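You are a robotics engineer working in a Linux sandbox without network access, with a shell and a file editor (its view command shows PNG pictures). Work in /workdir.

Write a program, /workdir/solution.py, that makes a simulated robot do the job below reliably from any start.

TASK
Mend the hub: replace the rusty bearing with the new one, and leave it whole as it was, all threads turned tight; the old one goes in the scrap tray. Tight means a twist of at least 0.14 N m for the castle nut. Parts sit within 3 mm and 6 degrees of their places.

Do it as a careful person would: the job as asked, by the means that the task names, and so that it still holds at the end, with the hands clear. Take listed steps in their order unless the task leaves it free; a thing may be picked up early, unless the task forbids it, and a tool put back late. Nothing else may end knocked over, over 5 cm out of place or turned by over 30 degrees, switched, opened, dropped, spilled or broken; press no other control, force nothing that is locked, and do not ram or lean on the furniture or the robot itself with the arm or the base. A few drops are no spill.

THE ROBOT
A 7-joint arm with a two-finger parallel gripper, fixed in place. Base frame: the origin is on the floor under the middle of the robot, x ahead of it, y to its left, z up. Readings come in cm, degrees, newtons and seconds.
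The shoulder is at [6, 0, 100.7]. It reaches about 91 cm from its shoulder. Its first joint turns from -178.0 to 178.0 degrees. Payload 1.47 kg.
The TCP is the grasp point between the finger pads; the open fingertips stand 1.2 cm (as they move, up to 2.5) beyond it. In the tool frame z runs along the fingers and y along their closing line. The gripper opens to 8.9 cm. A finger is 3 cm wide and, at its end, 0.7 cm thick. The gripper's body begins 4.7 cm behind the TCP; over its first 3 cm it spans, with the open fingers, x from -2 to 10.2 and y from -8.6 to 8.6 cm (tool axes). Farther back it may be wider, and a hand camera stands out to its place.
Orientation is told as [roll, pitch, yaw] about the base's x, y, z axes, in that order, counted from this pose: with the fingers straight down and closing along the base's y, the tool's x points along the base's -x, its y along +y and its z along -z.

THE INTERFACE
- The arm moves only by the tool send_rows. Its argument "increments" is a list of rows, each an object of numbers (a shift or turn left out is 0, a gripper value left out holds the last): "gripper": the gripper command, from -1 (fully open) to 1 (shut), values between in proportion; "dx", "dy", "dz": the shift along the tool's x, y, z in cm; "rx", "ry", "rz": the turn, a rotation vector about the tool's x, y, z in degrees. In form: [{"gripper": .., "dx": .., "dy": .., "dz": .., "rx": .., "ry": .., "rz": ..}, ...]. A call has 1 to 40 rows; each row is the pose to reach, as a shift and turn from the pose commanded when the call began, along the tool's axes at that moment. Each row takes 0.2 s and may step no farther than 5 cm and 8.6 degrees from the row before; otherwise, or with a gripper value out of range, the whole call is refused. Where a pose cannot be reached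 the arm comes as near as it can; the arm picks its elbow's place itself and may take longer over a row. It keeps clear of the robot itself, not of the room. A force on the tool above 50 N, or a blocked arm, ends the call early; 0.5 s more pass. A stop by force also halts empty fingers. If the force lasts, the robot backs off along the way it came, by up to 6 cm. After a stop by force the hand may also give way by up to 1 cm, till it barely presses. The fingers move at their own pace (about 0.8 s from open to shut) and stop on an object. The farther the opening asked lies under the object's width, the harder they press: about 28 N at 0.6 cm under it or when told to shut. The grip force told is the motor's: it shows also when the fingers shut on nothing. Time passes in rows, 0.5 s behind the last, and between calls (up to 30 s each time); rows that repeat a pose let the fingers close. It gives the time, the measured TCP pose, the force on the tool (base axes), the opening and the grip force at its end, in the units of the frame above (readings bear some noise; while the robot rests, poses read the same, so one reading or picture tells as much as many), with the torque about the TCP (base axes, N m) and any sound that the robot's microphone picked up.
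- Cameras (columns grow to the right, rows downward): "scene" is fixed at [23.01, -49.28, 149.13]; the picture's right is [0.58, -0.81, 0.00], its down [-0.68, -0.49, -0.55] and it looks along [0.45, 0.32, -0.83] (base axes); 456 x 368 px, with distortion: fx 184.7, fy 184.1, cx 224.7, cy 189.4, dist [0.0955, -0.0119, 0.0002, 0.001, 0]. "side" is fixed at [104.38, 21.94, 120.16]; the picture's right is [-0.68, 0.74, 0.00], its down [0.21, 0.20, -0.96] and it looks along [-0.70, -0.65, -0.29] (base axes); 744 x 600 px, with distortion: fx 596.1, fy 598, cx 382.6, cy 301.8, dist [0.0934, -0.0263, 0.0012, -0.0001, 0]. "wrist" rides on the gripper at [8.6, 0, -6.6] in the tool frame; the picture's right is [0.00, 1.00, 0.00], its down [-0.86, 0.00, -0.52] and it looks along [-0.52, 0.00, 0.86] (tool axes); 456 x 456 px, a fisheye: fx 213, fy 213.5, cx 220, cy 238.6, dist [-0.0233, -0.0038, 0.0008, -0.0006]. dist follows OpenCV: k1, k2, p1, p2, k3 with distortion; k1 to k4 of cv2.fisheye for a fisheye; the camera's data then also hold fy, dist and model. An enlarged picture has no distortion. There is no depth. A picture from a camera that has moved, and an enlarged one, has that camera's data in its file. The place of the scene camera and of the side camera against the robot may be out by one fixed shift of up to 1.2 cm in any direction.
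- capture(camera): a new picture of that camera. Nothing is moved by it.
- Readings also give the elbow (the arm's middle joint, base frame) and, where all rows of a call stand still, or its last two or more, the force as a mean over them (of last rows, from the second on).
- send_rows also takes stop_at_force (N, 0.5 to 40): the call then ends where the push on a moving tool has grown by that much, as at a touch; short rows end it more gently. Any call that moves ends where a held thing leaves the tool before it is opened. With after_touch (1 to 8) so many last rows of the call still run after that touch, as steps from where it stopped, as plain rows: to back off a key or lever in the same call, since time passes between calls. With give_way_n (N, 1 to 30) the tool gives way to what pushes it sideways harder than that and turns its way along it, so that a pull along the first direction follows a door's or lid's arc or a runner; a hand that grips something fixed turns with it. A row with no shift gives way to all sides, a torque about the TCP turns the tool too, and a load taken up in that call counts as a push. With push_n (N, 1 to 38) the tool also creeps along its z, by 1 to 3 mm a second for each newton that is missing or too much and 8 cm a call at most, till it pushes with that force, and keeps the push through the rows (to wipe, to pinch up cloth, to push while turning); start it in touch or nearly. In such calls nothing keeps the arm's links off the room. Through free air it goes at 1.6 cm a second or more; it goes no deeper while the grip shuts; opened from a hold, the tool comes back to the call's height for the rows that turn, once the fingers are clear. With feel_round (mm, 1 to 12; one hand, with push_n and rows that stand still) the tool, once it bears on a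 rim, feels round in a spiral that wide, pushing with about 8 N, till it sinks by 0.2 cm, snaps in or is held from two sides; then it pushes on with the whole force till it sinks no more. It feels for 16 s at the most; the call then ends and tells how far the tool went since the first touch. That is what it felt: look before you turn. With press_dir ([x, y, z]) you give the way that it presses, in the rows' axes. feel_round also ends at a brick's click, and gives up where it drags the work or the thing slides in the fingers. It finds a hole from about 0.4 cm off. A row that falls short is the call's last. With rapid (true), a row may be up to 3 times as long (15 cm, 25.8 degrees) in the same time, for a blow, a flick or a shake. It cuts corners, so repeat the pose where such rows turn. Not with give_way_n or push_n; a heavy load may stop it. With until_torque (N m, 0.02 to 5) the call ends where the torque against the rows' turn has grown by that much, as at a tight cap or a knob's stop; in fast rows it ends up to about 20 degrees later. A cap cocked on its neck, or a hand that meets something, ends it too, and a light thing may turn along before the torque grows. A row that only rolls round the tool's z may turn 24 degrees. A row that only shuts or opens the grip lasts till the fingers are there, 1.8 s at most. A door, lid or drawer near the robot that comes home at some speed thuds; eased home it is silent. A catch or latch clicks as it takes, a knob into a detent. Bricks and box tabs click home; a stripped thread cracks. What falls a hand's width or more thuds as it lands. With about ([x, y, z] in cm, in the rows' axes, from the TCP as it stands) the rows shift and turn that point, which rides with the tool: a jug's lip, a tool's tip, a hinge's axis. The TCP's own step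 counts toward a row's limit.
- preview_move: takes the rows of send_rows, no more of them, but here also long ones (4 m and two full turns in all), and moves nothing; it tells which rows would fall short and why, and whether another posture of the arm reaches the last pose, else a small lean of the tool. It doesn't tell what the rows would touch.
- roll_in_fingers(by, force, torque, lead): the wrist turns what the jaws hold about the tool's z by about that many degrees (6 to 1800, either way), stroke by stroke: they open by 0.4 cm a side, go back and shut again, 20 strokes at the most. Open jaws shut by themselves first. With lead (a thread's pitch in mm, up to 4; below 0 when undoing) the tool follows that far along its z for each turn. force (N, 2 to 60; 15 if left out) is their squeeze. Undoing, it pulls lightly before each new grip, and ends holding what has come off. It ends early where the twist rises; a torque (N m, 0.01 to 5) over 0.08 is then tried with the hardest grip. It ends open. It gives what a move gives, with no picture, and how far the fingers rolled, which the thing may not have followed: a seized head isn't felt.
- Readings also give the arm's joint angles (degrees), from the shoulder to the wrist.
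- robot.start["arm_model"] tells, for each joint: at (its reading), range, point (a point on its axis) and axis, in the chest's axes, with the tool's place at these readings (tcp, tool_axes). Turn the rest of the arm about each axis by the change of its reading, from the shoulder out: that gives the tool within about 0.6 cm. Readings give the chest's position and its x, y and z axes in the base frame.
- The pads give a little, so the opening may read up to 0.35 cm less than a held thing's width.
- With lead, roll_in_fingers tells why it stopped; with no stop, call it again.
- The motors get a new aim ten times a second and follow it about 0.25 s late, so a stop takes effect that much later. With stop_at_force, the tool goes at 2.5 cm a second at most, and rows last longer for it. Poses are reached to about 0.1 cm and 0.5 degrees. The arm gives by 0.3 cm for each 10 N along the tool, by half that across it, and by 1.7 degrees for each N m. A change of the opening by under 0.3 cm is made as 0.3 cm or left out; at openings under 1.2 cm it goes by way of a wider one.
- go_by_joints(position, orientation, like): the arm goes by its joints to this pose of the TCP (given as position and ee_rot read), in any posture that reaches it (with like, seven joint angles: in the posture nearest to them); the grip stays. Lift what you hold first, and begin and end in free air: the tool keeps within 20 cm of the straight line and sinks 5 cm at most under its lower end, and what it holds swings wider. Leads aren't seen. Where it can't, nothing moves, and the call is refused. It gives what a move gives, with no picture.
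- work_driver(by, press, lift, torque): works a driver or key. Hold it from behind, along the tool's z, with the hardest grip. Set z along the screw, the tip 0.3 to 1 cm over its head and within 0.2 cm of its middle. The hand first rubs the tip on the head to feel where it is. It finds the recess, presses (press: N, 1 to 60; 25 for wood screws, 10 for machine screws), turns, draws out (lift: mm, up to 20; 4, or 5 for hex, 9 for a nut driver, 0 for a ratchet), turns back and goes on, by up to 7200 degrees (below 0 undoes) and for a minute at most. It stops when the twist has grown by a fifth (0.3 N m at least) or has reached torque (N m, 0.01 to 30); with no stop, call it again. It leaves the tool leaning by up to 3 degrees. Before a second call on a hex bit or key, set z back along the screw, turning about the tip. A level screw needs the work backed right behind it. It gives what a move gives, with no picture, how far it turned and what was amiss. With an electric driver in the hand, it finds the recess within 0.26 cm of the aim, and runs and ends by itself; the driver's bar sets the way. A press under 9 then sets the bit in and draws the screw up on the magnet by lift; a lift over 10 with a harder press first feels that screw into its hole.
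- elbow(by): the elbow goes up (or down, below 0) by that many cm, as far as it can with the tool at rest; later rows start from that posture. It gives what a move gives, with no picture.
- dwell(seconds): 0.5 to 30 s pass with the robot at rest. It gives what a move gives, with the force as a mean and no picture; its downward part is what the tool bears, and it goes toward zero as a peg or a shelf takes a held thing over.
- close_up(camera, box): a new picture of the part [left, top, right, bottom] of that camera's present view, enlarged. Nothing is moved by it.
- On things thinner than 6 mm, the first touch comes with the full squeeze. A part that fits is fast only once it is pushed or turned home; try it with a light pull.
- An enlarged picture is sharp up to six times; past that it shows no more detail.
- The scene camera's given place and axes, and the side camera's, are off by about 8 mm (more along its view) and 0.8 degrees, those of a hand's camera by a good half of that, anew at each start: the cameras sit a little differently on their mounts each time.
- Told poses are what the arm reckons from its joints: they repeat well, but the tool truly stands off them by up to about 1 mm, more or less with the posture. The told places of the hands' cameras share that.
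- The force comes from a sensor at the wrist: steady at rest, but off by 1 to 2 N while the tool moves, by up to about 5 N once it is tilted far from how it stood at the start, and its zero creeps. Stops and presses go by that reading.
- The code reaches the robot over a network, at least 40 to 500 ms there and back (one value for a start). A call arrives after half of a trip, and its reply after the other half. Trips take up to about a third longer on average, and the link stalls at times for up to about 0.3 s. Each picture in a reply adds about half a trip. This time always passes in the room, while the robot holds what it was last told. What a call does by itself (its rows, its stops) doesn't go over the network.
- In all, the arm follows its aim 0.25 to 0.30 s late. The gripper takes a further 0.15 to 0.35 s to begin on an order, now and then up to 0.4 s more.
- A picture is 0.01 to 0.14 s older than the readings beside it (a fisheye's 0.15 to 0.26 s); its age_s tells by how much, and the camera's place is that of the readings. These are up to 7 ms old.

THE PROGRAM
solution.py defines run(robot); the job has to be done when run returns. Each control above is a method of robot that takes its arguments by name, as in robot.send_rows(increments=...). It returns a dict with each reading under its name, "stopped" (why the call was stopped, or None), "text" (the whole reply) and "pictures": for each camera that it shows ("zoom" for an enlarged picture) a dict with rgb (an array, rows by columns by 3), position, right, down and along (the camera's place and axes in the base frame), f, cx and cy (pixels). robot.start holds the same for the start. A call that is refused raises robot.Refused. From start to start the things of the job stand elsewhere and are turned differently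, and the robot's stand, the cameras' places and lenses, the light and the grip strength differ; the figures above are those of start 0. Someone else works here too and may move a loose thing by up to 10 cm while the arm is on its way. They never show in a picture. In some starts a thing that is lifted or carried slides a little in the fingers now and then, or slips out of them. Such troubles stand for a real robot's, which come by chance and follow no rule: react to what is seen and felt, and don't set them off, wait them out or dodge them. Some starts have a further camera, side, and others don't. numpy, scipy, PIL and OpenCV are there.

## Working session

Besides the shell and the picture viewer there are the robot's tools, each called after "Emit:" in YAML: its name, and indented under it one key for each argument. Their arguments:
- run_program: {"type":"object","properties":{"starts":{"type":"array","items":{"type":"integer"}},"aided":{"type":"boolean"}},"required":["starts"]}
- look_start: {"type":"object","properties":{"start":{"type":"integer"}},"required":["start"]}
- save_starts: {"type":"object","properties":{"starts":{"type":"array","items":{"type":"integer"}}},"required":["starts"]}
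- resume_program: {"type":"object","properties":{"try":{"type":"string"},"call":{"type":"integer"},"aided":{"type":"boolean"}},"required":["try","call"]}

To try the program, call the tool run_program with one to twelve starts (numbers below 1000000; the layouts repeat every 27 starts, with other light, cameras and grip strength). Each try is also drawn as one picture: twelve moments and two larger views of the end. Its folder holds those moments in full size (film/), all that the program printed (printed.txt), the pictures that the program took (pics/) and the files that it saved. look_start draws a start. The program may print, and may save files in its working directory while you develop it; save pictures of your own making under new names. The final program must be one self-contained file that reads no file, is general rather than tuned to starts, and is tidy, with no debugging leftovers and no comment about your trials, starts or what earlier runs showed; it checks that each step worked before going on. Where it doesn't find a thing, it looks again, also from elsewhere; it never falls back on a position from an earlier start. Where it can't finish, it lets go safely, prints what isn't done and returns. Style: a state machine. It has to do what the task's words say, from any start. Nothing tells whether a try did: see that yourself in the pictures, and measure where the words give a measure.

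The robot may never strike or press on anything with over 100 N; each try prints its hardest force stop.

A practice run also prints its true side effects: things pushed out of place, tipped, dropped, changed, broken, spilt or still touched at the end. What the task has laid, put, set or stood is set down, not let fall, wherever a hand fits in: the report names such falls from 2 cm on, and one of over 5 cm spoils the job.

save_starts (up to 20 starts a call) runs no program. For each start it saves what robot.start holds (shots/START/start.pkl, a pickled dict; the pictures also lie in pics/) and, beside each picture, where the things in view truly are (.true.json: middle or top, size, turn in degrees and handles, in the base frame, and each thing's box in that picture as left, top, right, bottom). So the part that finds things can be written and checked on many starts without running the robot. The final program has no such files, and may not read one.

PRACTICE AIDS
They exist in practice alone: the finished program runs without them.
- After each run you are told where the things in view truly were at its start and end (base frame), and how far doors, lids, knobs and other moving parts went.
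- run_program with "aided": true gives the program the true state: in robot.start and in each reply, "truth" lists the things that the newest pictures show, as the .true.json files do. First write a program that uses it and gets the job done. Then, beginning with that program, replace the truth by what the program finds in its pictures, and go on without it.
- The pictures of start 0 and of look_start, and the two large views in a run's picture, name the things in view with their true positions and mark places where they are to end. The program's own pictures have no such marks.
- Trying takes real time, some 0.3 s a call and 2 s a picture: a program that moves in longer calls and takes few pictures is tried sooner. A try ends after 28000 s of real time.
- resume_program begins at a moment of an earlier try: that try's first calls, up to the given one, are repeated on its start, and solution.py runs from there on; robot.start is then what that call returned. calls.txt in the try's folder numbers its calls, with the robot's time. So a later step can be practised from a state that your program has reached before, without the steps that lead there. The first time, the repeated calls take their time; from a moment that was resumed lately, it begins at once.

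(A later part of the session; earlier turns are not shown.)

```bash
cd /workdir && cat src/g_hands.py
```

```text
# ---------------------------------------------------------------- handling

LEAST_TILT, MOST_TILT = -12.0, 58.0
FOOT_TILT = 52.0        # only a slanted hand gets down to the spindle's foot
CARRY_HEIGHT = 14.0     # of a carried part's underside
SQUEEZE = 0.8           # the opening asked lies this far under the part's width
MOUNT_STAGES = (13.6, 10.6, 8.0, 5.9, 4.7)
WASHER_STAGES = (8.0, 5.9)  # the hub's heights just before the spindle's tip meets its washers

Way = collections.namedtuple('Way', 'heading tilt spare')


class Hands:
    """Takes parts, carries them and sets them down."""

    def __init__(self, arm, site):
        self.arm, self.site = arm, site
        self.held = None
        self.grasp = None       # the held part's pose in the tool's frame
        self.failed_ways = []

    # -- taking

    @staticmethod
    def width(part, pose, heading):
        if 45 < pose.tilt < 135:
            return float(np.ptp(pose.point(part.shape.hull) @ toward(heading + 90)))
        return part.width

    def grip_pose(self, part, pose, heading, tilt):
        """Where the hand takes a part: by the pads' corner if it is or will be slanted."""
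        axes, middle = attitude(heading, tilt), part.middle(pose)
        s, c = axes[2, 0], -axes[2, 2]
        offset = -min(1.05, 0.6 * part.shape.radius) if tilt > 20 or pose.tilt > 45 else 0.0
        tips = part.lowest(pose) + (part.grip_height if pose.tilt < 45 else 0.2)
        depth = fingertip(self.width(part, pose, heading)) + (tips - middle[2] + offset * s + 1.5 * abs(s)) / c
        return middle - axes @ [offset, 0, depth], axes

    def ways(self, part, tilt):
        """Headings and tilts at which the part can be taken, each with what speaks against it."""
        pose, ahead = part.pose, self.site.heading
        makeshift = (0, 25) if part is self.site.hub else (0, 25, 45)
        if 45 < pose.tilt < 135:
            crown = heading_of(pose.axes[:, 2])
            return ([(crown, LEAST_TILT, 0), (crown + 180, MOST_TILT - 4, 0.8)]
                    + [(crown + a, t, 2) for a in range(0, 360, 90) for t in makeshift])
        first = pose.yaw + part.phase if part.period else ahead
        headings = first + np.arange(0, 360, part.period or 15)
        if self.site.on_spindle(part):
            return [(min(headings, key=lambda h: abs(wrap(h - ahead))), FOOT_TILT if part.shape is BEARING else 0, 0)]
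        wanted = LEAST_TILT if pose.tilt > 135 else tilt
        return [(h, t, 2 * (t != wanted)) for h in headings for t in {wanted, *makeshift}]

    def choose_way(self, part, tilt):
        site, bench = self.site, self.site.bench
        grown = bench.grown(site.placed(but=part))
        rated = []
        for heading, slant, drawback in self.ways(part, tilt):
            position, axes = self.grip_pose(part, part.pose, heading, slant)
            drawback += abs(wrap(heading - site.heading)) / 150
            drawback += 3 * sum(apart(position, p) < 1 and np.allclose(axes, a, atol=0.3) for p, a in self.failed_ways)
            for spare in (1.6, 0.8):
                room = bench.room(grown, position, axes, self.width(part, part.pose, heading) + spare)
                rated.append((drawback - room - 0.7 * spare, Way(heading, slant, spare), position, axes))
        unreachable = set()
        for _, way, position, axes in sorted(rated, key=lambda rating: rating[0])[:60]:
            if way[:2] not in unreachable and self.reachable(position, axes):
                return way
            unreachable.add(way[:2])
        raise Trouble(f'the {part.name} is out of reach')

    def reachable(self, position, axes):
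        return self.arm.can_reach([(at_height(position, self.site.bench.z + TRAVEL_HEIGHT), axes), (position, axes)])

    def hover(self, position):
        return at_height(position, min(position[2] + 7, self.site.bench.z + TRAVEL_HEIGHT))

    def aim_at(self, part, tilt):
        """Hover over the part until a look bears out the way in which it is to be taken."""
        arm, site = self.arm, self.site
        if part.pose is None:
            site.search(part)
        if site.on_spindle(part) and part is not site.cap:
            site.see_axis(FOOT_TILT if part.shape is BEARING else 0.0)
        way = self.choose_way(part, tilt)
        for _ in range(4):
            position, axes = self.grip_pose(part, part.pose, *way[:2])
            arm.opening = min(self.width(part, part.pose, way.heading) + way.spare, FULL_OPENING)
            site.travel(self.hover(position), axes)
            if not site.look(part, part.pose):
                site.search(part)
            way = self.choose_way(part, tilt)
            seen_position, seen_axes = self.grip_pose(part, part.pose, *way[:2])
            if apart(seen_position, arm.position) < 0.9 and np.allclose(seen_axes, arm.axes, atol=0.12):
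                return way
        raise Trouble(f'the {part.name} does not stay where it is seen')

    def straddle(self, part, tilt=0.0):
        """Bring the open fingers round the part; returns the width at which they will meet it."""
        arm = self.arm
        way = self.aim_at(part, tilt)
        position, axes = self.grip_pose(part, part.pose, *way[:2])
        width = self.width(part, part.pose, way.heading)
        arm.opening = min(width + way.spare, FULL_OPENING)
        arm.move(at_height(position, arm.position[2]), axes)
        arm.trim()
        if not arm.sink(position[2], guard=3):
            arm.trim()
        elif arm.position[2] < position[2] + 0.45:
            arm.move(arm.position + (0.03 + (fingertip(width) - fingertip(arm.opening)) * -axes[2, 2]) * UP)
        else:
            self.failed_ways.append((position, axes))
            raise Trouble(f'the fingers were stopped above the {part.name}')
        return width

    def pick(self, part, tilt=0.0):
        """Take the part, unscrewing it if it is the nut on its thread, and lift it clear."""
        arm, site = self.arm, self.site
        width = self.straddle(part, tilt)
        if part is site.nut and site.on_spindle(part):
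            grasp = part.resting('upright', np.zeros(3), part.phase)
            grasp = Pose([0, 0, arm.frame.local(part.pose.origin)[2]], attitude(0).T @ grasp.axes)
            reason = arm.roll(by=-1800, force=30, torque=0.5, lead=-THREAD_PITCH)
            if 'still held' not in reason:
                raise Trouble(f'the {part.name} did not come off: {reason}')
        else:
            grasp = Pose(arm.frame.local(part.pose.origin), arm.frame.axes.T @ part.pose.axes)
        arm.set_opening(width - SQUEEZE)
        if abs(arm.hand[2] - width) > 0.45:
            self.failed_ways.append((arm.position, arm.axes))
            raise Trouble(f'the fingers did not close on the {part.name}')
        grasp.origin[1] -= part.middle(grasp)[1]
        self.held, self.grasp, arm.held_width, part.pose = part, grasp, arm.hand[2], None
        self.lift()

    def fetch(self, part, tilt=0.0):
        """Get the part into the hand upright and at this tilt, setting it down in between as often as that takes."""
        for _ in range(6):
            self.pick(part, tilt or 0.0)
            upright = (attitude(0, self.levelling_tilt()) @ self.grasp.axes)[2, 2] > 0.99
            if upright and (tilt is None or abs(self.levelling_tilt() - tilt) < 5):
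                return
            self.park(tilt or 0.0)
        raise Trouble(f'the {part.name} cannot be set upright')

    # -- holding

    def held_pose(self):
        frame = self.arm.frame
        return Pose(frame.point(self.grasp.origin), frame.axes @ self.grasp.axes)

    def check_grasp(self):
        """See how the part sits in the fingers now: most often as before, or lower by its weight."""
        part, guess, frame = self.held, self.held_pose(), self.arm.frame
        x, y, z = frame.axes.T
        view = self.arm.close_view(part.middle(guess), part.shape.radius + 1.5)
        small = slides(0.08 * y) + (spins(4 * guess.axes[:, 2]) if part.period else [])
        best = fit([view], part.shape, guess, slides(0.8 * UP) + small)
        for reach, start in ((0.3, best), (1.5, guess)):
            pose = fit([view], part.shape, start, slides(reach * x, reach * z) + spins(6 * y) + small)
            if pose.score > best.score * (1.25 if part is self.site.nut else 1.03):
                best = pose
        if best.score >= part.least_score:
            self.grasp = Pose(frame.local(best.origin), frame.axes.T @ best.axes)

    def lift(self):
        """Raise the held part until it clears the spindle."""
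        for _ in range(3):
            rise = self.carry_height() + self.site.bench.z - self.arm.position[2]
            if rise < 0.25:
                break
            self.arm.move(self.arm.position + rise * UP, step=2.0)
            self.check_grasp()

    def carry_height(self):
        return max(TRAVEL_HEIGHT, CARRY_HEIGHT + self.arm.hand[0][2] - self.held.lowest(self.held_pose()))

    def levelling_tilt(self, least=LEAST_TILT, most=MOST_TILT):
        """The tilt of the hand that brings the held part nearest to upright; its present one if that will do."""
        best = max(np.arange(least, most + 0.1, 0.5), key=lambda t: (attitude(0, t) @ self.grasp.axes)[2, 2])
        present = round(math.degrees(math.asin(self.arm.axes[2, 0])))
        return present if abs(best - present) < 2 and least <= present <= most else best

    def hand_pose(self, place, heading, tilt):
        """Where the hand is when the held part stands on the place."""
        axes = attitude(heading, tilt)
        pose = Pose(axes @ self.grasp.origin, axes @ self.grasp.axes)
        return place - at_height(self.held.middle(pose), self.held.lowest(pose)), axes

    # -- setting down

    def descend(self, place, heading, stages, tilts=(LEAST_TILT, MOST_TILT)):
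        """Lower the held part onto a place, aiming anew at each stage's height; tells how far above it touched."""
        arm, bench, part = self.arm, self.site.bench, self.held

        def aim(point):
            return self.hand_pose(point, heading, self.levelling_tilt(*tilts))

        position, axes = aim(place)
        height = self.carry_height()
        self.site.travel(at_height(position, bench.z + height), axes, height)
        for stage in stages:
            if arm.sink(aim(at_height(place, bench.z + stage))[0][2], part.touch, slow=1.2):
                break
            self.check_grasp()
            arm.move(*aim(at_height(place - self.washers_offset(place, stage), bench.z + stage)))
            arm.trim()
        else:
            arm.sink(aim(place)[0][2] - 0.8, part.touch, slow=2.0)
        self.check_grasp()
        return part.lowest(self.held_pose()) - place[2]

    def release(self):
        """Open the fingers and draw them off; returns the pose in which the part was left."""
        arm, part, pose = self.arm, self.held, self.held_pose()
        opening, arm.held_width, self.held = arm.held_width + 1.4, None, None
        part.last_seen = pose.origin
        arm.set_opening(opening)
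        arm.move(self.hover(arm.position), step=2.0)
        return pose

    def free_spots(self, part):
        """Bare places for the part, the best first: near the hub, and out of the slanted hand's way."""
        site, bench = self.site, self.site.bench
        taken = bench.heights(site.placed(but=part)) > 0
        goals = [site.seat_pose(site.new_bearing), site.new_bearing.pose, bench.tray]
        for goal in filter(None, goals if part is not site.new_bearing else []):
            pose = self.grip_pose(site.new_bearing, Pose(goal.origin), site.heading, FOOT_TILT)
            taken |= bench.underside(*pose, 6.5) < part.shape.height + 2.5
        if part is not site.hub and site.on_spindle(site.hub):
            for spot in self.free_spots(site.hub)[:1]:
                taken |= bench.distances(spot) < HUB.radius + 1
        clear = cv2.distanceTransform((~taken).astype(np.uint8), cv2.DIST_L2, 5) * bench.CELL - part.shape.radius
        reach = bench.distances(self.arm.shoulder)
        cost = bench.distances(bench.foot) - 5 * np.minimum(clear, 3.5)
        cost[(clear < 0.5) | (reach < NEAREST + 3) | (reach > FARTHEST) | (bench.distances(bench.foot) > 38)] = np.inf
        spots = []
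        while np.isfinite(cost.min()) and len(spots) < 40:
            spots.append(bench.points[np.unravel_index(np.argmin(cost), cost.shape)])
            cost[bench.distances(spots[-1]) < 3] = np.inf
        return spots

    def choose_place(self, places, tilts):
        """The first place and heading with room for the hand at these tilts, else the roomiest."""
        site, part = self.site, self.held
        grown = site.bench.grown(site.placed())
        rated = []
        for rank, place in enumerate(places):
            for turned in (0, 30, -30, 60, -60, 90, -90) if max(tilts) > 20 else (0,):
                heading = site.heading + turned
                poses = [self.hand_pose(place, heading, tilts[0])]
                poses += [self.grip_pose(part, Pose(place), heading, tilt) for tilt in tilts[1:]]
                room = min(site.bench.room(grown, *pose, part.width + 1.6) for pose in poses)
                rated.append((rank / 30 + abs(turned) / 150 - room, place, heading, poses))
        for _, place, heading, poses in sorted(rated, key=lambda rating: rating[0])[:40]:
            if all(self.reachable(*pose) for pose in poses):
                return place, heading
        raise Trouble(f'there is no place for the {part.name}')

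    def set_down(self, places, next_tilt=0.0):
        """Set the held part on one of the places, as near upright as the hand can turn it, and look at it."""
        site, part, tilt = self.site, self.held, self.levelling_tilt()
        place, heading = self.choose_place(places, (tilt, next_tilt))
        if self.descend(place, heading, [place[2] - site.bench.z + 3.5]) > 1.3:
            site.bench.clutter[site.bench.distances(place) < part.shape.radius + 1] = TRAY_RIM
            raise Trouble(f'something is under the {part.name}')
        pose = self.release()
        if pose.tilt < 12:
            site.look(part, Pose(at_height(pose.origin, place[2]), turn(pose.yaw * UP)))
        site.straighten_arm()

    def park(self, next_tilt=0.0):
        self.set_down(self.free_spots(self.held), next_tilt)

    def washers_offset(self, place, stage):
        """How far the washers that ride in the held hub lie off its axis, when they are next to be threaded."""
        site, hub = self.site, self.held_pose()
        if self.held is not site.hub or stage not in WASHER_STAGES or apart(place, site.bench.foot) > 1:
            return 0
        view = self.arm.close_view(hub.point(RIDERS.height * UP), 2.8)
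        seen = []
        for part in (site.washer, site.lock_washer):
            guess = Pose(hub.point((part.seat - HUB_SEAT) * UP), hub.axes)
            pose = fit_turned([view], part.shape, guess, level(0.25), part.period)
            if pose.score >= part.least_score:
                seen.append(pose.origin - site.hub.middle(hub))
        return FLAT * np.mean(seen, axis=0) if seen else 0

    def mount(self, rest):
        """Lower the held part over the spindle until it comes to rest at this height, and keep hold of it."""
        site, part = self.site, self.held
        site.see_axis(self.levelling_tilt(), self.carry_height())
        axis, heading, tilts = site.bench.foot, site.heading, (LEAST_TILT, MOST_TILT)
        if part is site.hub:
            heading += wrap(site.heading - self.held_pose().yaw, part.period)
        elif part is site.cap and site.look(site.hub, site.hub.pose):
            axis = site.hub.pose.origin
        elif part is site.nut:
            tilts = (0, 0)
        elif part.shape is BEARING:
            tilts = (FOOT_TILT - 3, MOST_TILT)
        stages = [stage for stage in MOUNT_STAGES if stage > rest + 0.6]
        for _ in range(2):
            self.check_grasp()
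            if self.descend(at_height(axis, site.bench.z + rest), heading, stages, tilts) < 0.35:
                return
            self.lift()
        raise Trouble(f'the {part.name} does not go down on the spindle')

    def lose(self):
        """Note that the held part is gone."""
        self.held.last_seen = self.held_pose().origin
        self.held = self.arm.held_width = None

    def let_go(self):
        """Leave the hand empty, open and clear of everything."""
        arm = self.arm
        if self.held:
            try:
                self.lift()
                self.park()
            except Slipped:
                self.lose()
            except (Trouble, arm.robot.Refused):
                if self.held:
                    arm.sink(self.site.bench.z, self.held.touch)
                    self.release()
        arm.set_opening(arm.hand[2] + 1.2)
        arm.move(at_height(arm.position, max(arm.position[2], self.site.bench.z + TRAVEL_HEIGHT)), step=2.0)
```

```bash
cd /workdir && cat src/h_job.py dev/tail.py dev/lg.sh build.py; for r in 028_start7 028_start11 028_start8; do echo == $r; ls -la runs/$r | head -20; tail -n 6 runs/$r/printed.txt; tail -n 3 runs/$r/calls.txt | cut -c1-300; done
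```

```text
# --------------------------------------------------------------------- job

ATTEMPTS = 5
NUT_TORQUE = 0.25       # N m; the task asks for at least 0.14
NUT_REST = 12.4         # height at which the nut meets its thread
CAP_PUSH = 25.0


class Job:
    """The state machine. A state checks its own work and names the next; after a trouble it runs again."""

    STEPS = {'find_hub': 'finding the hub',
             'map_bench': 'finding the tray and the new bearing',
             'take_cap_off': 'taking the dust cap off',
             'take_nut_off': 'unscrewing the castle nut',
             'take_hub_off': 'lifting the hub off',
             'scrap_old_bearing': 'laying the rusty bearing in the scrap tray',
             'seat_new_bearing': 'seating the new bearing',
             'put_hub_on': 'putting the hub back',
             'complete_stack': 'putting the outer bearing and the washers back',
             'start_nut': 'putting the castle nut back',
             'tighten_nut': 'tightening the castle nut',
             'press_cap_on': 'pressing the dust cap on',
             'stand_clear': 'the last look'}

    def __init__(self, robot):
        self.robot = robot
        self.arm = Arm(robot)
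        self.site = Site(self.arm)
        self.hands = Hands(self.arm, self.site)

    def run(self):
        state, failures = 'find_hub', collections.Counter()
        while state != 'done':
            try:
                state = getattr(self, state)()
            except (Trouble, self.robot.Refused) as trouble:
                print(f'Trouble with {self.STEPS[state]}: {trouble}')
                failures[state] += 1
                self.recover(trouble)
                if failures[state] == ATTEMPTS:
                    steps = list(self.STEPS.values())
                    print('Not done: ' + '; '.join(steps[steps.index(self.STEPS[state]):-1]))
                    return
        print('The hub is mended.')

    def recover(self, trouble):
        if isinstance(trouble, Slipped):
            self.hands.lose()
        if self.site.bench:
            try:
                self.hands.let_go()
                self.site.go_home()
            except (Trouble, self.robot.Refused) as further:
                print(f'Trouble with getting clear: {further}')

    def put_aside(self, part):
        self.hands.fetch(part, None)
        self.hands.park()
        if part.pose is None:
            raise Trouble(f'the {part.name} is not where it was set down')

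    def put_on(self, part, tilt=0.0):
        """Lay a loose part on its seat, unless it has found its way there already."""
        site, hands = self.site, self.hands
        if part.pose is None:
            site.search(part)
        if not site.seated(part):
            hands.fetch(part, tilt)
            hands.mount(part.seat)
            pose = hands.release()
            if tilt:
                site.go_home()
            site.look_from_above(part, site.seat_pose(part, pose.yaw))
        if not site.seated(part):
            raise Trouble(f'the {part.name} is not on its seat')

    def find_hub(self):
        self.site.find_hub()
        self.site.calibrate()
        return 'map_bench'

    def map_bench(self):
        site = self.site
        site.survey(keep=True)
        if site.bench.tray is None:
            site.survey(FURTHER_POSES, keep=True)
        if site.bench.tray is None:
            raise Trouble('the scrap tray was not found')
        site.comb(site.new_bearing)
        return 'take_cap_off'

    def take_cap_off(self):
        self.put_aside(self.site.cap)
        return 'take_nut_off'

    def take_nut_off(self):
        self.put_aside(self.site.nut)
        return 'take_hub_off'

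    def take_hub_off(self):
        site = self.site
        self.put_aside(site.hub)
        site.note(site.old_bearing, site.seat_pose(site.old_bearing))
        return 'scrap_old_bearing'

    def scrap_old_bearing(self):
        site, hands, old = self.site, self.hands, self.site.old_bearing
        if old.pose is None:
            site.search(old)
        if not site.bench.in_tray(old.pose.origin):
            hands.fetch(old, None)
            site.see_tray_again(hands.levelling_tilt())
            hands.set_down([site.bench.tray.point([along, 0, TRAY_FLOOR]) for along in (0, 1.5, -1.5)])
        if old.pose is None or not site.bench.in_tray(old.pose.origin):
            raise Trouble(f'the {old.name} is not seen in the tray')
        return 'seat_new_bearing'

    def seat_new_bearing(self):
        self.put_on(self.site.new_bearing, FOOT_TILT)
        return 'put_hub_on'

    def put_hub_on(self):
        self.put_on(self.site.hub)
        return 'complete_stack'

    def complete_stack(self):
        """The outer bearing and the washers ride on with the hub; one that fell off is put back by itself."""
        site = self.site
        for part in (site.washer, site.lock_washer):
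            if part.pose is None:
                site.look_from_above(part, site.seat_pose(part))
        if not site.seated(site.washer):
            for part in filter(site.on_spindle, (site.lock_washer, site.washer)):
                self.put_aside(part)
            self.put_on(site.outer_bearing)
            self.put_on(site.washer)
        self.put_on(site.lock_washer)
        return 'start_nut'

    def start_nut(self):
        site, hands, nut = self.site, self.hands, self.site.nut
        if nut.pose is None:
            site.search(nut)
        if not site.on_spindle(nut):
            hands.fetch(nut)
            hands.mount(NUT_REST)
            self.arm.roll(by=360, force=20, torque=NUT_TORQUE, lead=THREAD_PITCH, calls=1)
            nut.pose = hands.release()
        return 'tighten_nut'

    def tighten_nut(self):
        site, arm, nut = self.site, self.arm, self.site.nut
        if not site.look_from_above(nut, site.seat_pose(nut).moved(np.r_[0.4 * UP, 0, 0, 0])):
            return 'start_nut'
        self.hands.straddle(nut)
        reason = arm.roll(by=1800, force=20, torque=NUT_TORQUE, lead=THREAD_PITCH)
        arm.move(self.hands.hover(arm.position), step=2.0)
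        site.look_from_above(nut, site.seat_pose(nut))
        if 'rose to the torque' not in reason or not site.seated(nut):
            raise Trouble(f'the {nut.name} is not tight on its seat: {reason}')
        return 'press_cap_on'

    def press_cap_on(self):
        site, arm, hands, cap = self.site, self.arm, self.hands, self.site.cap
        hands.fetch(cap)
        hands.mount(cap.seat)
        arm.move(arm.position - 2 * UP, step=0.1, guard=CAP_PUSH)
        clicked = 'snap' in arm.reply['text']
        hands.release()
        site.look_from_above(cap, site.seat_pose(cap))
        if not (clicked and site.seated(cap)):
            raise Trouble(f'the {cap.name} has not clicked home')
        return 'stand_clear'

    def stand_clear(self):
        self.site.go_home()
        return 'done'


def run(robot):
    Job(robot).run()


# ================= development only
import re, time, pickle, builtins, traceback
DEV = dict(drop=None, save=True)
#OPTIONS
LOG = open('log.txt', 'w')
def log(*a): builtins.print(*a, file=LOG, flush=True)
def print(*a):
    log('PRINT', *a); builtins.print(*a)
np.set_printoptions(precision=2, suppress=True, linewidth=200)
TRUTH, SHOTS, J = {}, [], [None]
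TN = {id(CAP): ['dust cap'], id(NUT): ['castle nut'], id(HUB): ['flanged hub body'], id(BEARING): ['rusty bearing', 'new bearing'],
      id(WASHER): ['spindle washer'], id(LOCK_WASHER): ['toothed lock washer'], id(OUTER_BEARING): ['outer bearing']}
SN = {id(CAP): 'cap', id(NUT): 'nut', id(HUB): 'hub', id(BEARING): 'brg', id(WASHER): 'washer', id(LOCK_WASHER): 'lock', id(OUTER_BEARING): 'outer', id(SPINDLE): 'spindle'}
def short(r):
    t = r['text'].replace('\n', ' | ')
    t = re.sub(r'\| (chest position|chest axes|elbow|joints allow|picture)[^|]*', '', t)
    t = re.sub(r"the force on the tool changed by as much as was asked[^|]*", 'TOUCH', t)
    for a, b in (('position:', 'p'), ('ee_rot:', 'r'), ('wrist_force:', 'F'), ('wrist_torque:', 'T'), ('grip_width:', 'w'), ('finger_force:', 'ff'), ('mean force:', 'mF'), ('joint angles:', 'j'), (', ', ','), (' | ', ' ')): t = t.replace(a, b)
    return t
class Spy:
    def __init__(s, robot): s.r = robot; s.start = robot.start; s.Refused = robot.Refused; s.take(robot.start)
    def take(s, r):
        for t in r.get('truth') or []: TRUTH[t['name']] = t
    def __getattr__(s, name):
        def call(**kw):
            try: r = getattr(s.r, name)(**kw)
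            except s.Refused as e:
                log('  REFUSED', name, e); raise
            s.take(r)
            if name == 'preview_move':
                if 'fall short' in r['text']: log('  preview:', r['text'][:160].replace('\n', ' '))
            elif name not in ('capture', 'close_up', 'dwell'):
                log('  ' + name[:4], len(kw.get('increments', [])), kw.get('stop_at_force', ''), short(r), ('miss %s' % (np.array(r['position']) - J[0].arm.position - J[0].arm.axes @ [kw['increments'][-1][k] for k in ('dx', 'dy', 'dz')]) if name == 'send_rows' and not r['stopped'] else ''))
            return r
        return call
def err(shape, pose):
    c = pose.point(shape.height / 2 * UP)
    ts = [TRUTH[n] for n in TN.get(id(shape), []) if n in TRUTH]
    if not ts: return ''
    t = min(ts, key=lambda t: np.linalg.norm(c - t['centre']))
    return 'err %s true tilt %s yaw %s' % (c - t['centre'], t['tilt'], t['yaw'])
_fit = fit
_best = best_of
def best_of(poses):
    p = _best(poses); note_fit('best', *p.dev, p); return p
def fit(views, shape, pose, freedoms, others=(), rounds=4):
    p = _fit(views, shape, pose, freedoms, others, rounds)
    who = traceback.extract_stack(limit=2)[0].name
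    p.dev = (views, shape, pose, others)
    if who != '<genexpr>': note_fit(who, *p.dev, p)
    return p
def note_fit(who, views, shape, pose, others, p):
    log('    fit', who, SN[id(shape)], 's %.3f' % p.score, p.origin, 'moved', p.origin - pose.origin, 'tilt %.0f yaw %.0f' % (p.tilt, p.yaw), err(shape, p), '#%d' % getattr(views[0], 'n', -1))
    for v in views: v.fits = getattr(v, 'fits', []) + [(shape, p, others)]
def wrap_view(name):
    f = getattr(Arm, name)
    def g(self, *a):
        v = f(self, *a); v.n = len(SHOTS); v.tag = STATE[0]; v.truth = dict(TRUTH); SHOTS.append(v); return v
    setattr(Arm, name, g)
STATE = ['start']
wrap_view('close_view'); wrap_view('wide_view')
def trace(cls, name):
    f = getattr(cls, name)
    def g(self, *a, **k):
        if cls is Job and name in Job.STEPS: STATE[0] = name
        show = lambda x: x.name if isinstance(x, Part) else ('Pose%s' % x.origin if isinstance(x, Pose) else ('[%d]' % len(x) if isinstance(x, list) else ('' if callable(x) else str(x)[:60])))
        log('STATE' if cls is Job else ' >', name, *map(show, a), 't', J[0].arm.reply['t'] if J[0] else '')
        r = f(self, *a, **k)
        if name in ('choose_way', 'choose_place', 'descend', 'see_tray', 'likely_places', 'examine'): log(' <', name, r if name != 'likely_places' else np.array(r[:6]).round(1).tolist())
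        if name == 'see_tray' and r: log('   tray', self.bench.tray.origin, self.bench.tray.yaw, TRUTH.get('scrap'))
        if name in ('calibrate', 'see_axis'): log('   foot', self.bench.foot, 'heading', self.heading, 'mount', self.arm.mount_error)
        return r
    setattr(cls, name, g)
for n in list(Job.STEPS) + ['recover']: trace(Job, n)
for n in 'calibrate survey see_tray see_axis search examine likely_places go_home look_from_above'.split(): trace(Site, n)
for n in 'choose_way straddle pick lift descend release choose_place mount let_go'.split(): trace(Hands, n)
#HOOKS
def dump(job):
    ims = []
    for v in SHOTS:
        im = v.rgb.copy(); fits = getattr(v, 'fits', [])
        s = 300 / im.shape[0]; im = cv2.resize(im, None, fx=s, fy=s, interpolation=cv2.INTER_AREA)
        for sh in {id(f[0]) for f in fits}:
            shape, p, o = max((f for f in fits if id(f[0]) == sh), key=lambda f: f[1].score)
            for u, w in (v.project(visible_edges(v, shape, p, o)[0]) + 0.5) * s - 0.5: cv2.circle(im, (int(u * 16), int(w * 16)), 10, (255, 0, 255), -1, cv2.LINE_AA, 4)
        cv2.putText(im, '%d %s %s' % (v.n, v.tag, '%.2f' % max(f[1].score for f in fits) if fits else ''), (3, 13), 0, 0.42, (0, 255, 255), 1)
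        ims.append(cv2.imencode('.jpg', im[:, :, ::-1])[1].tobytes())
    data = dict(ims=ims)
    if job.site.bench: data.update(heights=job.site.bench.heights(job.site.placed()), foot=job.site.bench.foot, heading=job.site.heading, bench_rgb=job.site.bench_rgb)
    if DEV['save']:
        data['views'] = [dict(png=cv2.imencode('.jpg', v.rgb, [cv2.IMWRITE_JPEG_QUALITY, 97, cv2.IMWRITE_JPEG_SAMPLING_FACTOR, cv2.IMWRITE_JPEG_SAMPLING_FACTOR_444])[1].tobytes(), tag=v.tag, truth=v.truth,
                              fits=[(SN[id(sh)], p.origin, p.axes, p.score) for sh, p, o in getattr(v, 'fits', [])],
                              state={k: x for k, x in v.__dict__.items() if k not in ('rgb', 'lab', 'edge_maps', 'fits', 'truth')}) for v in SHOTS]
    pickle.dump(data, open('shots.pkl', 'wb'))
def run(robot):
    t0 = time.process_time()
    job = J[0] = Job(Spy(robot))
    try: job.run()
    except Exception:
        log(traceback.format_exc()); builtins.print(traceback.format_exc()[-600:])
    log('END t', job.arm.reply['t'], 'cpu', round(time.process_time() - t0), 'views', len(SHOTS))
    dump(job)
#!/bin/bash
# lg.sh run from-regex to-regex [exclude]
awk -v a="$2" -v b="$3" '$0~a{p=1} p{print} p&&$0~b&&!($0~a){exit}' /workdir/runs/$1/log.txt | grep -Ev "${4:-^  send}" | sed -E 's/true tilt/tt/; s/np.float64//g; s/([0-9]\.[0-9]{3})[0-9]+/\1/g; s/ j \[[^]]*\]//; s/ +/ /g' | cut -c1-${W:-170}
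import sys, glob
s = ''.join(open(f).read() for f in sorted(glob.glob('/workdir/src/*.py')))
if len(sys.argv) > 1:
    t = open('/workdir/dev/tail.py').read()
    if len(sys.argv) > 2: t = t.replace('#HOOKS', open(sys.argv[2]).read())
    s += t
compile(s, 'solution.py', 'exec')
open('/workdir/solution.py', 'w').write(s)
print(len(s.splitlines()), 'lines')
== 028_start7
total 1420
drwxr-xr-x  4 agent agent    4096 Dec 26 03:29 .
drwxr-xr-x 59 agent agent    4096 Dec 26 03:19 ..
-rw-r--r--  1 agent agent    7392 Jan  1  1970 calls.txt
drwxr-xr-x  2 agent agent    4096 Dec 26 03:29 film
-rw-r--r--  1 agent agent 1279946 Jan  1  1970 film.png
-rw-r--r--  1 agent agent   58686 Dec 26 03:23 log.txt
drwxr-xr-x  2 agent agent    4096 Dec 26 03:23 pics
-rw-r--r--  1 agent agent       0 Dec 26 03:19 printed.txt
-rw-r--r--  1 agent agent   80320 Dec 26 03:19 solution.py
352 636.2 s send_rows
353 637.4 s dwell
354 637.5 s close_up
== 028_start11
total 1432
drwxr-xr-x  4 agent agent    4096 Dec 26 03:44 .
drwxr-xr-x 59 agent agent    4096 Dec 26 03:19 ..
-rw-r--r--  1 agent agent    9911 Jan  1  1970 calls.txt
drwxr-xr-x  2 agent agent    4096 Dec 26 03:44 film
-rw-r--r--  1 agent agent 1259822 Jan  1  1970 film.png
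-rw-r--r--  1 agent agent   74639 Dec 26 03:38 log.txt
drwxr-xr-x  2 agent agent   12288 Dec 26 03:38 pics
-rw-r--r--  1 agent agent      74 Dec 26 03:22 printed.txt
-rw-r--r--  1 agent agent   80320 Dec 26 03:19 solution.py
Trouble with seating the new bearing: the part slipped out of the fingers
466 1085.9 s send_rows
467 1087.6 s dwell
468 1087.8 s close_up
== 028_start8
total 180
drwxr-xr-x  4 agent agent  4096 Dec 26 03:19 .
drwxr-xr-x 59 agent agent  4096 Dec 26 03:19 ..
drwxr-xr-x  2 agent agent 20480 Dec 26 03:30 .link
-rw-r--r--  1 agent agent 60594 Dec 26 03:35 log.txt
drwxr-xr-x  2 agent agent  4096 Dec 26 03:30 pics
-rw-r--r--  1 agent agent    76 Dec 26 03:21 printed.txt
-rw-r--r--  1 agent agent 80320 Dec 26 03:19 solution.py
Trouble with unscrewing the castle nut: the part slipped out of the fingerstail: cannot open 'runs/028_start8/calls.txt' for reading: No such file or directory
```

```bash
cd /workdir && free -m; cat /sys/fs/cgroup/memory.max /sys/fs/cgroup/memory.peak /sys/fs/cgroup/memory.events 2>/dev/null; dmesg 2>/dev/null | tail -5; df -h /workdir | tail -1; du -sh runs; for r in 028_start7 028_start11 028_start8; do tail -n 3 runs/$r/log.txt | cut -c1-220; done; grep END runs/028*/log.txt; ps aux | head -20
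```

```text
               total        used        free      shared  buff/cache   available
Mem:            3987         345        3549          13         315        3641
Swap:              0           0           0
/dev/vda        252G  2.7G   79G   4% /
1.2G	runs
 > descend [ 65.76 -30.53  77.44] -44.859483542533276 [5] (-12.0, 58.0) t 633.0
  send 5  t: 634.9 p [65.88,-30.54,93.2] r [0.0,-0.4,135.3] F [0.1,-0.5,-6.8] T [0.07,0.0,0.01] w 5.48 ff 23.2 j [-37.9,47.3,20.8,55.8,-15.3,79.6,24.2]  miss [ 0.07 -0.02 -0.11]
  send 4 7.0 t: 636.2 p [65.92,-30.59,92.86] r [0.0,-0.3,135.3] F [0.1,-0.8,-6.7] T [0.14,-0.01,0.01] w 5.48 ff 23.9 j [-37.9,47.4,20.8,56.1,-15.3,79.1,24.2]  miss [ 0.11 -0.07 -0.03]
  send 3  t: 1082.4 p [27.7,-28.87,77.16] r [0.1,0.0,89.9] F [0.3,0.1,0.3] mF [0.32,0.04,0.29] T [-0.02,0.03,0.01] w 5.47 ff 27.1 j [-9.5,5.0,-42.3,151.4,7.6,25.2,31.5]  miss [-0.    0.02 -0.02]
 > lift t 1082.4
  send 13  t: 1085.9 p [27.78,-28.9,91.9] r [0.2,0.1,90.0] F [0.3,-0.1,-0.5] T [0.0,0.03,0.0] w 5.47 ff 28.1 j [-12.5,-22.3,-38.3,142.6,-16.6,56.4,50.7]  miss [ 0.08 -0.01  0.  ]
  send 2  t: 732.4 p [62.96,19.94,85.35] r [0.0,-0.4,179.9] F [0.1,-1.0,-5.9] T [0.13,0.0,0.01] w 5.48 ff 27.7 j [13.9,32.5,6.6,91.4,-4.1,56.7,21.9]  miss [0.02 0.01 0.04]
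  send 10 7.0 t: 735.3 p [62.9,19.93,84.12] r [0.0,-0.4,179.9] F [0.3,-0.8,-5.7] T [0.11,0.03,0.02] w 5.48 ff 27.8 j [14.0,33.3,6.5,92.2,-4.2,55.1,22.0]  miss [-0.04 -0.    0.01]
    fit check_grasp hub s 0.478 [62.87 19.99 78.75] moved [ 0.    0.03 -0.02] tilt 1 yaw -0 err [-0.06 -0.02 -0.2 ] true tilt 0 yaw -90.0 #71
runs/028_start1/log.txt:END t 1290.6 cpu 176 views 106
runs/028_start3/log.txt:END t 1282.3 cpu 122 views 102
runs/028_start4/log.txt:END t 1044.7 cpu 154 views 91
runs/028_start5/log.txt:END t 1148.7 cpu 157 views 92
runs/028_start9/log.txt:END t 1292.5 cpu 136 views 99
USER       PID %CPU %MEM    VSZ   RSS TTY      STAT START   TIME COMMAND
root         1  0.4  0.3  65496 13244 ?        S<Ll 01:26   0:41 /process_api --firecracker-init --addr 0.0.0.0:2024 --max-ws-buffer-size 32768 --block-local-connections --log-vsock-port 5002 --control-vsock-port 5001 --listen-vsock-port 2024 --tcp-readiness-only --auth-required
root         2  0.0  0.0      0     0 ?        S    01:26   0:00 [kthreadd]
root         3  0.0  0.0      0     0 ?        S    01:26   0:00 [pool_workqueue_release]
root         4  0.0  0.0      0     0 ?        I<   01:26   0:00 [kworker/R-rcu_gp]
root         5  0.0  0.0      0     0 ?        I<   01:26   0:00 [kworker/R-sync_wq]
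root         6  0.0  0.0      0     0 ?        I<   01:26   0:00 [kworker/R-kvfree_rcu_reclaim]
root         7  0.0  0.0      0     0 ?        I<   01:26   0:00 [kworker/R-slub_flushwq]
root         8  0.0  0.0      0     0 ?        I<   01:26   0:00 [kworker/R-netns]
root        10  0.0  0.0      0     0 ?        I<   01:26   0:00 [kworker/0:0H-events_highpri]
root        12  0.0  0.0      0     0 ?        I    01:26   0:00 [kworker/u8:0-flush-254:0]
root        13  0.0  0.0      0     0 ?        I<   01:26   0:00 [kworker/R-mm_percpu_wq]
root        14  0.0  0.0      0     0 ?        S    01:26   0:00 [ksoftirqd/0]
root        15  0.0  0.0      0     0 ?        I    01:26   0:01 [rcu_preempt]
root        16  0.0  0.0      0     0 ?        S    01:26   0:00 [rcu_exp_par_gp_kthread_worker/0]
root        17  0.0  0.0      0     0 ?        S    01:26   0:00 [rcu_exp_gp_kthread_worker]
root        18  0.0  0.0      0     0 ?        S    01:26   0:00 [migration/0]
root        19  0.0  0.0      0     0 ?        I<   01:26   0:00 [kworker/R-vmap_drain]
root        20  0.0  0.0      0     0 ?        I<   01:26   0:00 [kworker/R-vmap_drain_helpers]
root        21  0.0  0.0      0     0 ?        S    01:26   0:00 [cpuhp/0]
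```

```bash
cd /workdir && W=200 dev/lg.sh 028_start1 'STATE take_nut_off' 'STATE take_hub_off' 'xxxx' | head -90
```

```text
STATE take_nut_off t 114.2
 > pick castle nut 0.0 t 114.2
 > straddle castle nut 0.0 t 114.2
 > search castle nut t 114.2
 > look_from_above castle nut Pose[62.99 25.02 85.72] t 114.2
 send 6 t: 116.6 p [52.59,17.46,91.99] r [0.1,-0.1,179.7] F [0.3,0.5,0.4] T [-0.08,0.05,-0.01] w 6.88 ff 0.0 miss [ 0.07 -0.03 0.02]
 send 7 t: 118.8 p [65.04,24.98,91.87] r [-0.2,-0.4,179.7] F [0.3,0.3,0.0] T [-0.05,0.05,-0.01] w 6.88 ff 0.2 miss [ 0.05 -0.03 -0.1 ]
 fit best nut s 0.290 [62.99 25.05 85.42] moved [ 0. 0.03 -0.31] tilt 0 yaw -30 err [-0.01 0.05 -0.09] tt 0 yaw -90.0 #26
 > see_axis 0.0 t 120.0
 send 5 t: 122.2 p [54.48,25.0,91.95] r [-0.2,-0.4,179.7] F [0.0,0.9,0.7] T [-0.13,0.0,-0.01] w 6.88 ff 0.0 miss [ 0.09 -0.05 -0.02]
 fit see_axis spindle s 0.533 [62.95 25.04 73.97] moved [-0.04 0.02 0. ] tilt 0 yaw 0 #27
 foot [62.95 25.04 73.97] heading -0.185 mount [-0.48 0.25 0.06 0.56 0.15 -0.09]
 > choose_way castle nut 0.0 t 123.5
 < choose_way Way(heading=(-0.240), tilt=0, spare=1.6)
 send 5 t: 125.7 p [63.16,24.95,91.91] r [-0.2,-0.4,179.7] F [0.3,0.3,0.4] T [-0.05,0.04,0.0] w 3.96 ff 0.1 miss [ 0.17 -0.1 -0.06]
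 fit best nut s 0.303 [62.95 25.04 85.35] moved [ 0. 0. -0.06] tilt 0 yaw -30 err [-0.05 0.04 -0.16] tt 0 yaw -90.0 #28
 > choose_way castle nut 0.0 t 127.0
 < choose_way Way(heading=(-0.184), tilt=0, spare=1.6)
 send 2 t: 128.8 p [63.13,24.96,91.93] r [-0.2,-0.4,179.7] F [0.2,0.5,0.3] T [-0.09,0.04,0.0] w 3.96 ff 0.2 miss [ 0.18 -0.08 -0.04]
 send 4 t: 130.4 p [62.86,25.07,92.02] r [0.2,0.2,179.7] F [0.3,0.3,0.3] mF [0.28,0.44,0.44] T [-0.05,0.06,-0.01] w 3.96 ff 0.0 miss [-0.09 0.03 0.05]
 send 4 t: 131.9 p [62.95,25.08,91.91] r [-0.3,0.1,179.7] F [-0.1,0.2,0.4] mF [0.16,0.28,0.41] T [-0.03,-0.01,-0.01] w 3.96 ff 0.0 miss [ 0. 0.04 -0.06]
 send 4 t: 133.4 p [62.98,24.96,92.0] r [0.3,-0.3,-179.8] F [0.0,0.7,0.2] mF [-0.01,0.66,0.3] T [-0.11,0.0,-0.01] w 3.96 ff 0.1 miss [ 0.03 -0.08 0.03]
 send 7 4 t: 135.6 p [62.98,25.01,89.11] r [0.3,-0.4,-179.8] F [0.6,0.4,0.5] T [-0.07,0.09,-0.01] w 3.96 ff 0.0 miss [ 0.03 -0.03 -0.02]
 send 8 3 t: 137.9 p [62.98,25.0,88.09] r [0.3,-0.3,-179.8] F [0.3,0.0,0.4] T [0.0,0.04,0.0] w 3.96 ff 0.0 miss [ 0.03 -0.04 -0.04]
 send 4 t: 139.4 p [62.88,24.96,88.18] r [-0.3,0.1,179.7] F [0.1,0.4,0.4] mF [0.16,0.37,0.29] T [-0.07,0.02,0.0] w 3.96 ff 0.2 miss [-0.07 -0.08 0.05]
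 send 4 t: 141.0 p [62.98,25.1,88.18] r [0.2,0.2,179.7] F [0.6,0.5,0.0] mF [0.42,0.52,0.17] T [-0.08,0.08,-0.01] w 3.96 ff 0.2 miss [0.03 0.06 0.05]
 send 4 t: 142.6 p [62.99,25.08,88.07] r [0.2,0.2,179.7] F [0.6,0.4,0.1] mF [0.59,0.48,0.13] T [-0.07,0.1,0.0] w 3.96 ff 0.1 miss [ 0.04 0.04 -0.06]
 roll 0 t: 212.4 p [63.02,25.01,88.55] r [-0.8,-0.4,9.8] F [-0.1,0.5,0.2] mF [0.17,0.37,0.19] T [-0.07,-0.02,-0.01] w 3.64 ff 0.1 fingers rolled: -910.0 strokes: 6 
 roll 0 t: 275.5 p [63.0,24.95,88.78] r [0.1,-0.7,20.0] F [0.3,0.9,0.7] mF [0.33,0.67,0.51] T [-0.15,0.05,0.0] w 3.72 ff 0.0 fingers rolled: -730.0 strokes: 5 
 roll 0 t: 321.4 p [63.07,25.0,89.57] r [0.5,-0.6,20.2] F [0.4,0.5,0.2] T [-0.09,0.07,-0.01] w 2.4 ff 27.9 fingers rolled: -540.0 strokes: 4 stopped: it has come off its thread and is still held 
 send 3 t: 322.7 p [63.06,24.99,89.55] r [0.5,-0.6,20.2] F [0.2,0.4,0.3] mF [0.25,0.5,0.17] T [-0.07,0.03,-0.01] w 2.4 ff 28.2 miss [-0.01 -0.01 -0.02]
 > lift t 322.7
 send 3 t: 324.0 p [63.02,24.99,91.94] r [0.5,-0.5,20.2] F [0.0,0.7,0.1] T [-0.11,0.01,-0.01] w 2.4 ff 27.9 miss [-0.05 -0.01 -0.03]
 fit check_grasp nut s 0.229 [63.04 24.99 89.18] moved [ 0.01 -0.03 -0.04] tilt 1 yaw -130 err [ 0.04 -0.02 -0.13] tt 0 yaw -70.0 #29
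 fit check_grasp nut s 0.293 [63.19 25.03 89.03] moved [ 0.15 0.04 -0.15] tilt 1 yaw -130 err [ 0.19 0.03 -0.28] tt 0 yaw -70.0 #29
 fit check_grasp nut s 0.281 [63.19 25.03 89.04] moved [ 0.16 0.01 -0.18] tilt 1 yaw -130 err [ 0.19 0.03 -0.27] tt 0 yaw -70.0 #29
 > choose_place [40] (-1, 0.0) t 325.3
 < choose_place (array([59.99, 39.02, 73.97]), -0.185)
 > descend [59.99 39.02 73.97] -0.185 [1] t 325.3
 send 20 t: 331.0 p [61.62,31.94,91.92] r [0.1,-0.5,-79.9] F [0.0,1.0,0.0] T [-0.16,-0.01,-0.01] w 2.4 ff 28.2 miss [-0.01 -0.05 -0.05]
 send 21 t: 336.0 p [60.1,38.93,91.96] r [-0.2,-1.0,-179.9] F [-0.1,0.4,-0.4] T [-0.08,-0.01,-0.01] w 2.4 ff 27.7 miss [-0.09 -0.04 -0.01]
 send 22 4.0 t: 341.2 p [60.11,38.92,81.57] r [-0.2,-1.0,-179.9] F [-0.3,0.5,0.3] T [-0.09,-0.04,0.0] w 2.4 ff 27.6 miss [-0.08 -0.05 -0.02]
 send 10 3.0 t: 344.0 p [60.12,38.95,80.36] r [-0.2,-1.0,-179.9] F [0.1,0.8,0.4] T [-0.13,0.01,-0.01] w 2.4 ff 27.8 miss [-0.07 -0.02 -0.03]
 fit check_grasp nut s 0.302 [59.92 39. 77.46] moved [ 0. -0. 0.01] tilt 1 yaw 30 err [-0.17 0.1 -0.25] tt 1 yaw 90.0 #30
 fit check_grasp nut s 0.312 [59.98 39. 77.53] moved [ 0.06 -0.01 0.07] tilt 1 yaw 30 err [-0.11 0.09 -0.18] tt 1 yaw 90.0 #30
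 fit check_grasp nut s 0.312 [59.98 39. 77.53] moved [ 0.06 -0.01 0.08] tilt 1 yaw 30 err [-0.1 0.09 -0.18] tt 1 yaw 90.0 #30
 send 2 t: 346.8 p [60.13,38.95,80.38] r [-0.2,-1.0,-179.9] F [0.0,0.9,0.3] T [-0.15,0.01,-0.01] w 2.4 ff 28.0 miss [-0.06 -0.03 -0.01]
 send 4 t: 348.3 p [60.13,38.96,80.37] r [0.3,-0.9,179.6] F [0.3,0.4,0.0] mF [0.17,0.4,0.15] T [-0.07,0.05,-0.01] w 2.4 ff 27.8 miss [-0.06 -0.02 -0.02]
 send 4 t: 349.8 p [60.24,39.0,80.35] r [-0.2,-1.0,179.6] F [0.2,0.6,-0.3] mF [0.22,0.66,-0.24] T [-0.09,0.03,-0.01] w 2.4 ff 28.7 miss [ 0.05 0.02 -0.04]
 send 4 t: 351.4 p [60.11,39.0,80.42] r [-0.2,-1.0,-179.9] F [-0.1,1.1,0.5] mF [-0.12,1.01,0.49] T [-0.17,-0.02,-0.01] w 2.4 ff 27.7 miss [-0.08 0.02 0.03]
 send 6 4.0 t: 353.3 p [60.13,38.97,78.14] r [-0.2,-1.0,-179.9] F [0.1,0.3,0.3] T [-0.05,0.03,-0.01] w 2.4 ff 27.9 miss [-0.06 -0.01 0.05]
 send 15 3.0 t: 356.6 p [60.2,38.99,76.73] r [-0.2,-1.0,-179.9] F [0.2,0.9,0.8] T [-0.17,0.06,0.0] w 2.4 ff 27.6 stopped in row 13: TOUCH 
 fit check_grasp nut s 0.301 [60. 39.05 73.85] moved [-0. 0.01 0.01] tilt 1 yaw 30 err [-0.19 0.05 -0.16] tt 1 yaw 90.0 #31
 fit check_grasp nut s 0.305 [60.09 39.05 73.91] moved [ 0.09 -0. 0.06] tilt 0 yaw 30 err [-0.11 0.04 -0.1 ] tt 1 yaw 90.0 #31
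 fit check_grasp nut s 0.302 [60.04 39.04 73.88] moved [0.05 0. 0.05] tilt 0 yaw 30 err [-0.15 0.04 -0.13] tt 1 yaw 90.0 #31
 < descend -0.141
 > release t 357.9
 send 3 t: 360.0 p [60.12,38.98,76.73] r [-0.2,-1.0,-179.9] F [0.2,0.6,0.8] mF [0.22,0.71,0.73] T [-0.1,0.03,0.0] w 3.84 ff 0.0 miss [-0.08 -0.01 0. ]
 send 7 t: 362.1 p [60.17,39.0,83.71] r [0.2,-1.2,-179.9] F [-0.1,0.4,0.1] T [-0.08,-0.01,-0.02] w 3.84 ff 0.1 miss [-0.03 0.01 -0.02]
 fit best nut s 0.301 [60.03 39.03 73.97] moved [ 0.03 -0.02 0. ] tilt 0 yaw 30 err [-0.07 0.03 -0.04] tt 0 yaw 90.0 #32
STATE take_hub_off t 363.4
```

```bash
cd /workdir && grep -n PRINT runs/028*/log.txt | cut -c1-200; n=$(grep -n PRINT runs/028_start1/log.txt | head -1 | cut -d: -f1); sed -n "$((n-24)),$((n+3))p" runs/028_start1/log.txt | sed -E 's/ j \[[^]]*\]//' | cut -c1-190
```

```text
runs/028_start1/log.txt:453:PRINT Trouble with putting the castle nut back: the fingers did not close on the castle nut
runs/028_start1/log.txt:691:PRINT The hub is mended.
runs/028_start11/log.txt:278:PRINT Trouble with seating the new bearing: the part slipped out of the fingers
runs/028_start3/log.txt:245:PRINT Trouble with laying the rusty bearing in the scrap tray: there is no place for the rusty bearing
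runs/028_start3/log.txt:656:PRINT The hub is mended.
runs/028_start4/log.txt:579:PRINT The hub is mended.
runs/028_start5/log.txt:569:PRINT The hub is mended.
runs/028_start8/log.txt:131:PRINT Trouble with unscrewing the castle nut: the part slipped out of the fingers
runs/028_start9/log.txt:277:PRINT Trouble with seating the new bearing: a pose is out of reach
runs/028_start9/log.txt:521:PRINT Trouble with putting the castle nut back: the part slipped out of the fingers
runs/028_start9/log.txt:677:PRINT The hub is mended.
    fit fit_turned washer s 0.628 [62.97 25.09 84.91] moved [0.   0.09 0.04] tilt 0 yaw 0 err [-0.03  0.09  0.06] true tilt 0 yaw -92.0 #70
 > look_from_above toothed washer Pose[62.96 25.   85.17] t 732.1
  send 2  t: 734.4 p [64.87,24.97,91.88] r [0.1,0.1,179.7] F [-0.5,0.7,0.9] mF [-0.57,0.78,0.83] T [-0.11,-0.07,-0.01] w 6.88 ff 0.1  miss [-0.09 -0.03 -0.09]
    fit best lock s 0.625 [62.97 25.11 85.19] moved [0.   0.11 0.02] tilt 0 yaw 1 err [-0.03  0.11 -0.01] true tilt 0 yaw -92.0 #71
STATE start_nut t 735.9
 > pick castle nut 0.0 t 735.9
 > straddle castle nut 0.0 t 735.9
 > choose_way castle nut 0.0 t 735.9
 < choose_way Way(heading=np.float64(360.03654801570525), tilt=0.0, spare=1.6)
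  send 7  t: 739.3 p [60.01,39.05,91.83] r [0.1,0.1,179.7] F [-0.2,1.1,0.8] T [-0.18,-0.02,-0.02] w 3.96 ff 0.0  miss [-0.02  0.02 -0.14]
  send 18 7 t: 743.9 p [60.03,39.0,83.6] r [0.1,0.1,179.7] F [-0.2,1.0,1.0] T [-0.18,-0.03,-0.02] w 3.96 ff 0.0  miss [-0.   -0.03 -0.15]
    fit best nut s 0.304 [60.05 39.04 73.97] moved [0.02 0.01 0.  ] tilt 0 yaw 30 err [-0.05  0.04 -0.04] true tilt 0 yaw 90.0 #72
 > choose_way castle nut 0.0 t 745.4
 < choose_way Way(heading=np.float64(360.09872464294165), tilt=0.0, spare=1.6)
  send 2  t: 748.1 p [60.04,39.01,83.64] r [0.1,0.1,179.7] F [-0.1,0.9,1.2] T [-0.15,0.0,-0.02] w 3.96 ff 0.0  miss [-0.01 -0.03 -0.11]
  send 4  t: 749.9 p [60.03,39.0,83.73] r [0.1,0.1,-179.8] F [-0.7,0.9,1.1] mF [-0.73,0.78,1.02] T [-0.15,-0.1,-0.01] w 3.96 ff 0.1  miss [-0.02 -0.04 -0.02]
  send 4  t: 751.6 p [60.14,39.12,83.83] r [0.1,0.1,-179.8] F [-0.3,1.1,0.8] mF [-0.15,1.03,0.76] T [-0.17,-0.04,-0.02] w 3.96 ff 0.1  miss [0.09 0.08 0.08]
  send 4  t: 753.4 p [60.04,39.01,83.72] r [-0.4,-0.5,-179.8] F [-0.5,1.0,0.8] mF [-0.46,1.13,1.02] T [-0.16,-0.07,-0.01] w 3.96 ff 0.1  miss [-0.01 -0.03 -0.03]
  send 13 4 t: 757.0 p [60.02,39.01,77.73] r [-0.3,-0.5,-179.8] F [-0.4,0.8,0.7] T [-0.13,-0.05,-0.01] w 3.96 ff 0.0  miss [-0.03 -0.03 -0.02]
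  send 8 3 t: 759.5 p [59.98,38.99,76.69] r [-0.3,-0.5,-179.8] F [-0.8,0.8,0.9] T [-0.13,-0.12,-0.01] w 3.96 ff 0.1  miss [-0.07 -0.05 -0.06]
  send 4  t: 761.3 p [60.03,39.08,76.81] r [0.1,0.1,-179.8] F [-0.6,0.4,0.7] mF [-0.46,0.58,0.77] T [-0.06,-0.08,-0.02] w 3.96 ff 0.0  miss [-0.02  0.04  0.06]
  send 4  t: 763.0 p [60.02,39.05,76.69] r [0.1,0.1,-179.8] F [-0.1,1.1,0.9] mF [-0.12,1.0,0.92] T [-0.19,0.0,-0.01] w 3.96 ff 0.1  miss [-0.03  0.01 -0.06]
  send 4  t: 764.8 p [60.14,38.99,76.8] r [0.1,0.1,-179.8] F [-0.2,0.7,0.8] mF [-0.34,0.7,0.88] T [-0.11,-0.02,-0.02] w 3.96 ff 0.0  miss [ 0.09 -0.05  0.05]
  send 3  t: 766.7 p [60.13,38.99,76.8] r [0.1,0.1,179.7] F [-0.2,1.0,0.6] mF [-0.45,0.9,0.67] T [-0.16,-0.02,-0.02] w 1.56 ff 0.1  miss [ 0.08 -0.05  0.05]
PRINT Trouble with putting the castle nut back: the fingers did not close on the castle nut
STATE recover the fingers did not close on the castle nut t 766.7
 > let_go t 766.7
  send 3  t: 768.6 p [60.13,38.99,76.79] r [0.1,0.1,179.7] F [-0.3,1.0,0.6] mF [-0.44,0.95,0.64] T [-0.17,-0.04,-0.02] w 2.76 ff 0.0  miss [ 0.08 -0.05  0.04]
```

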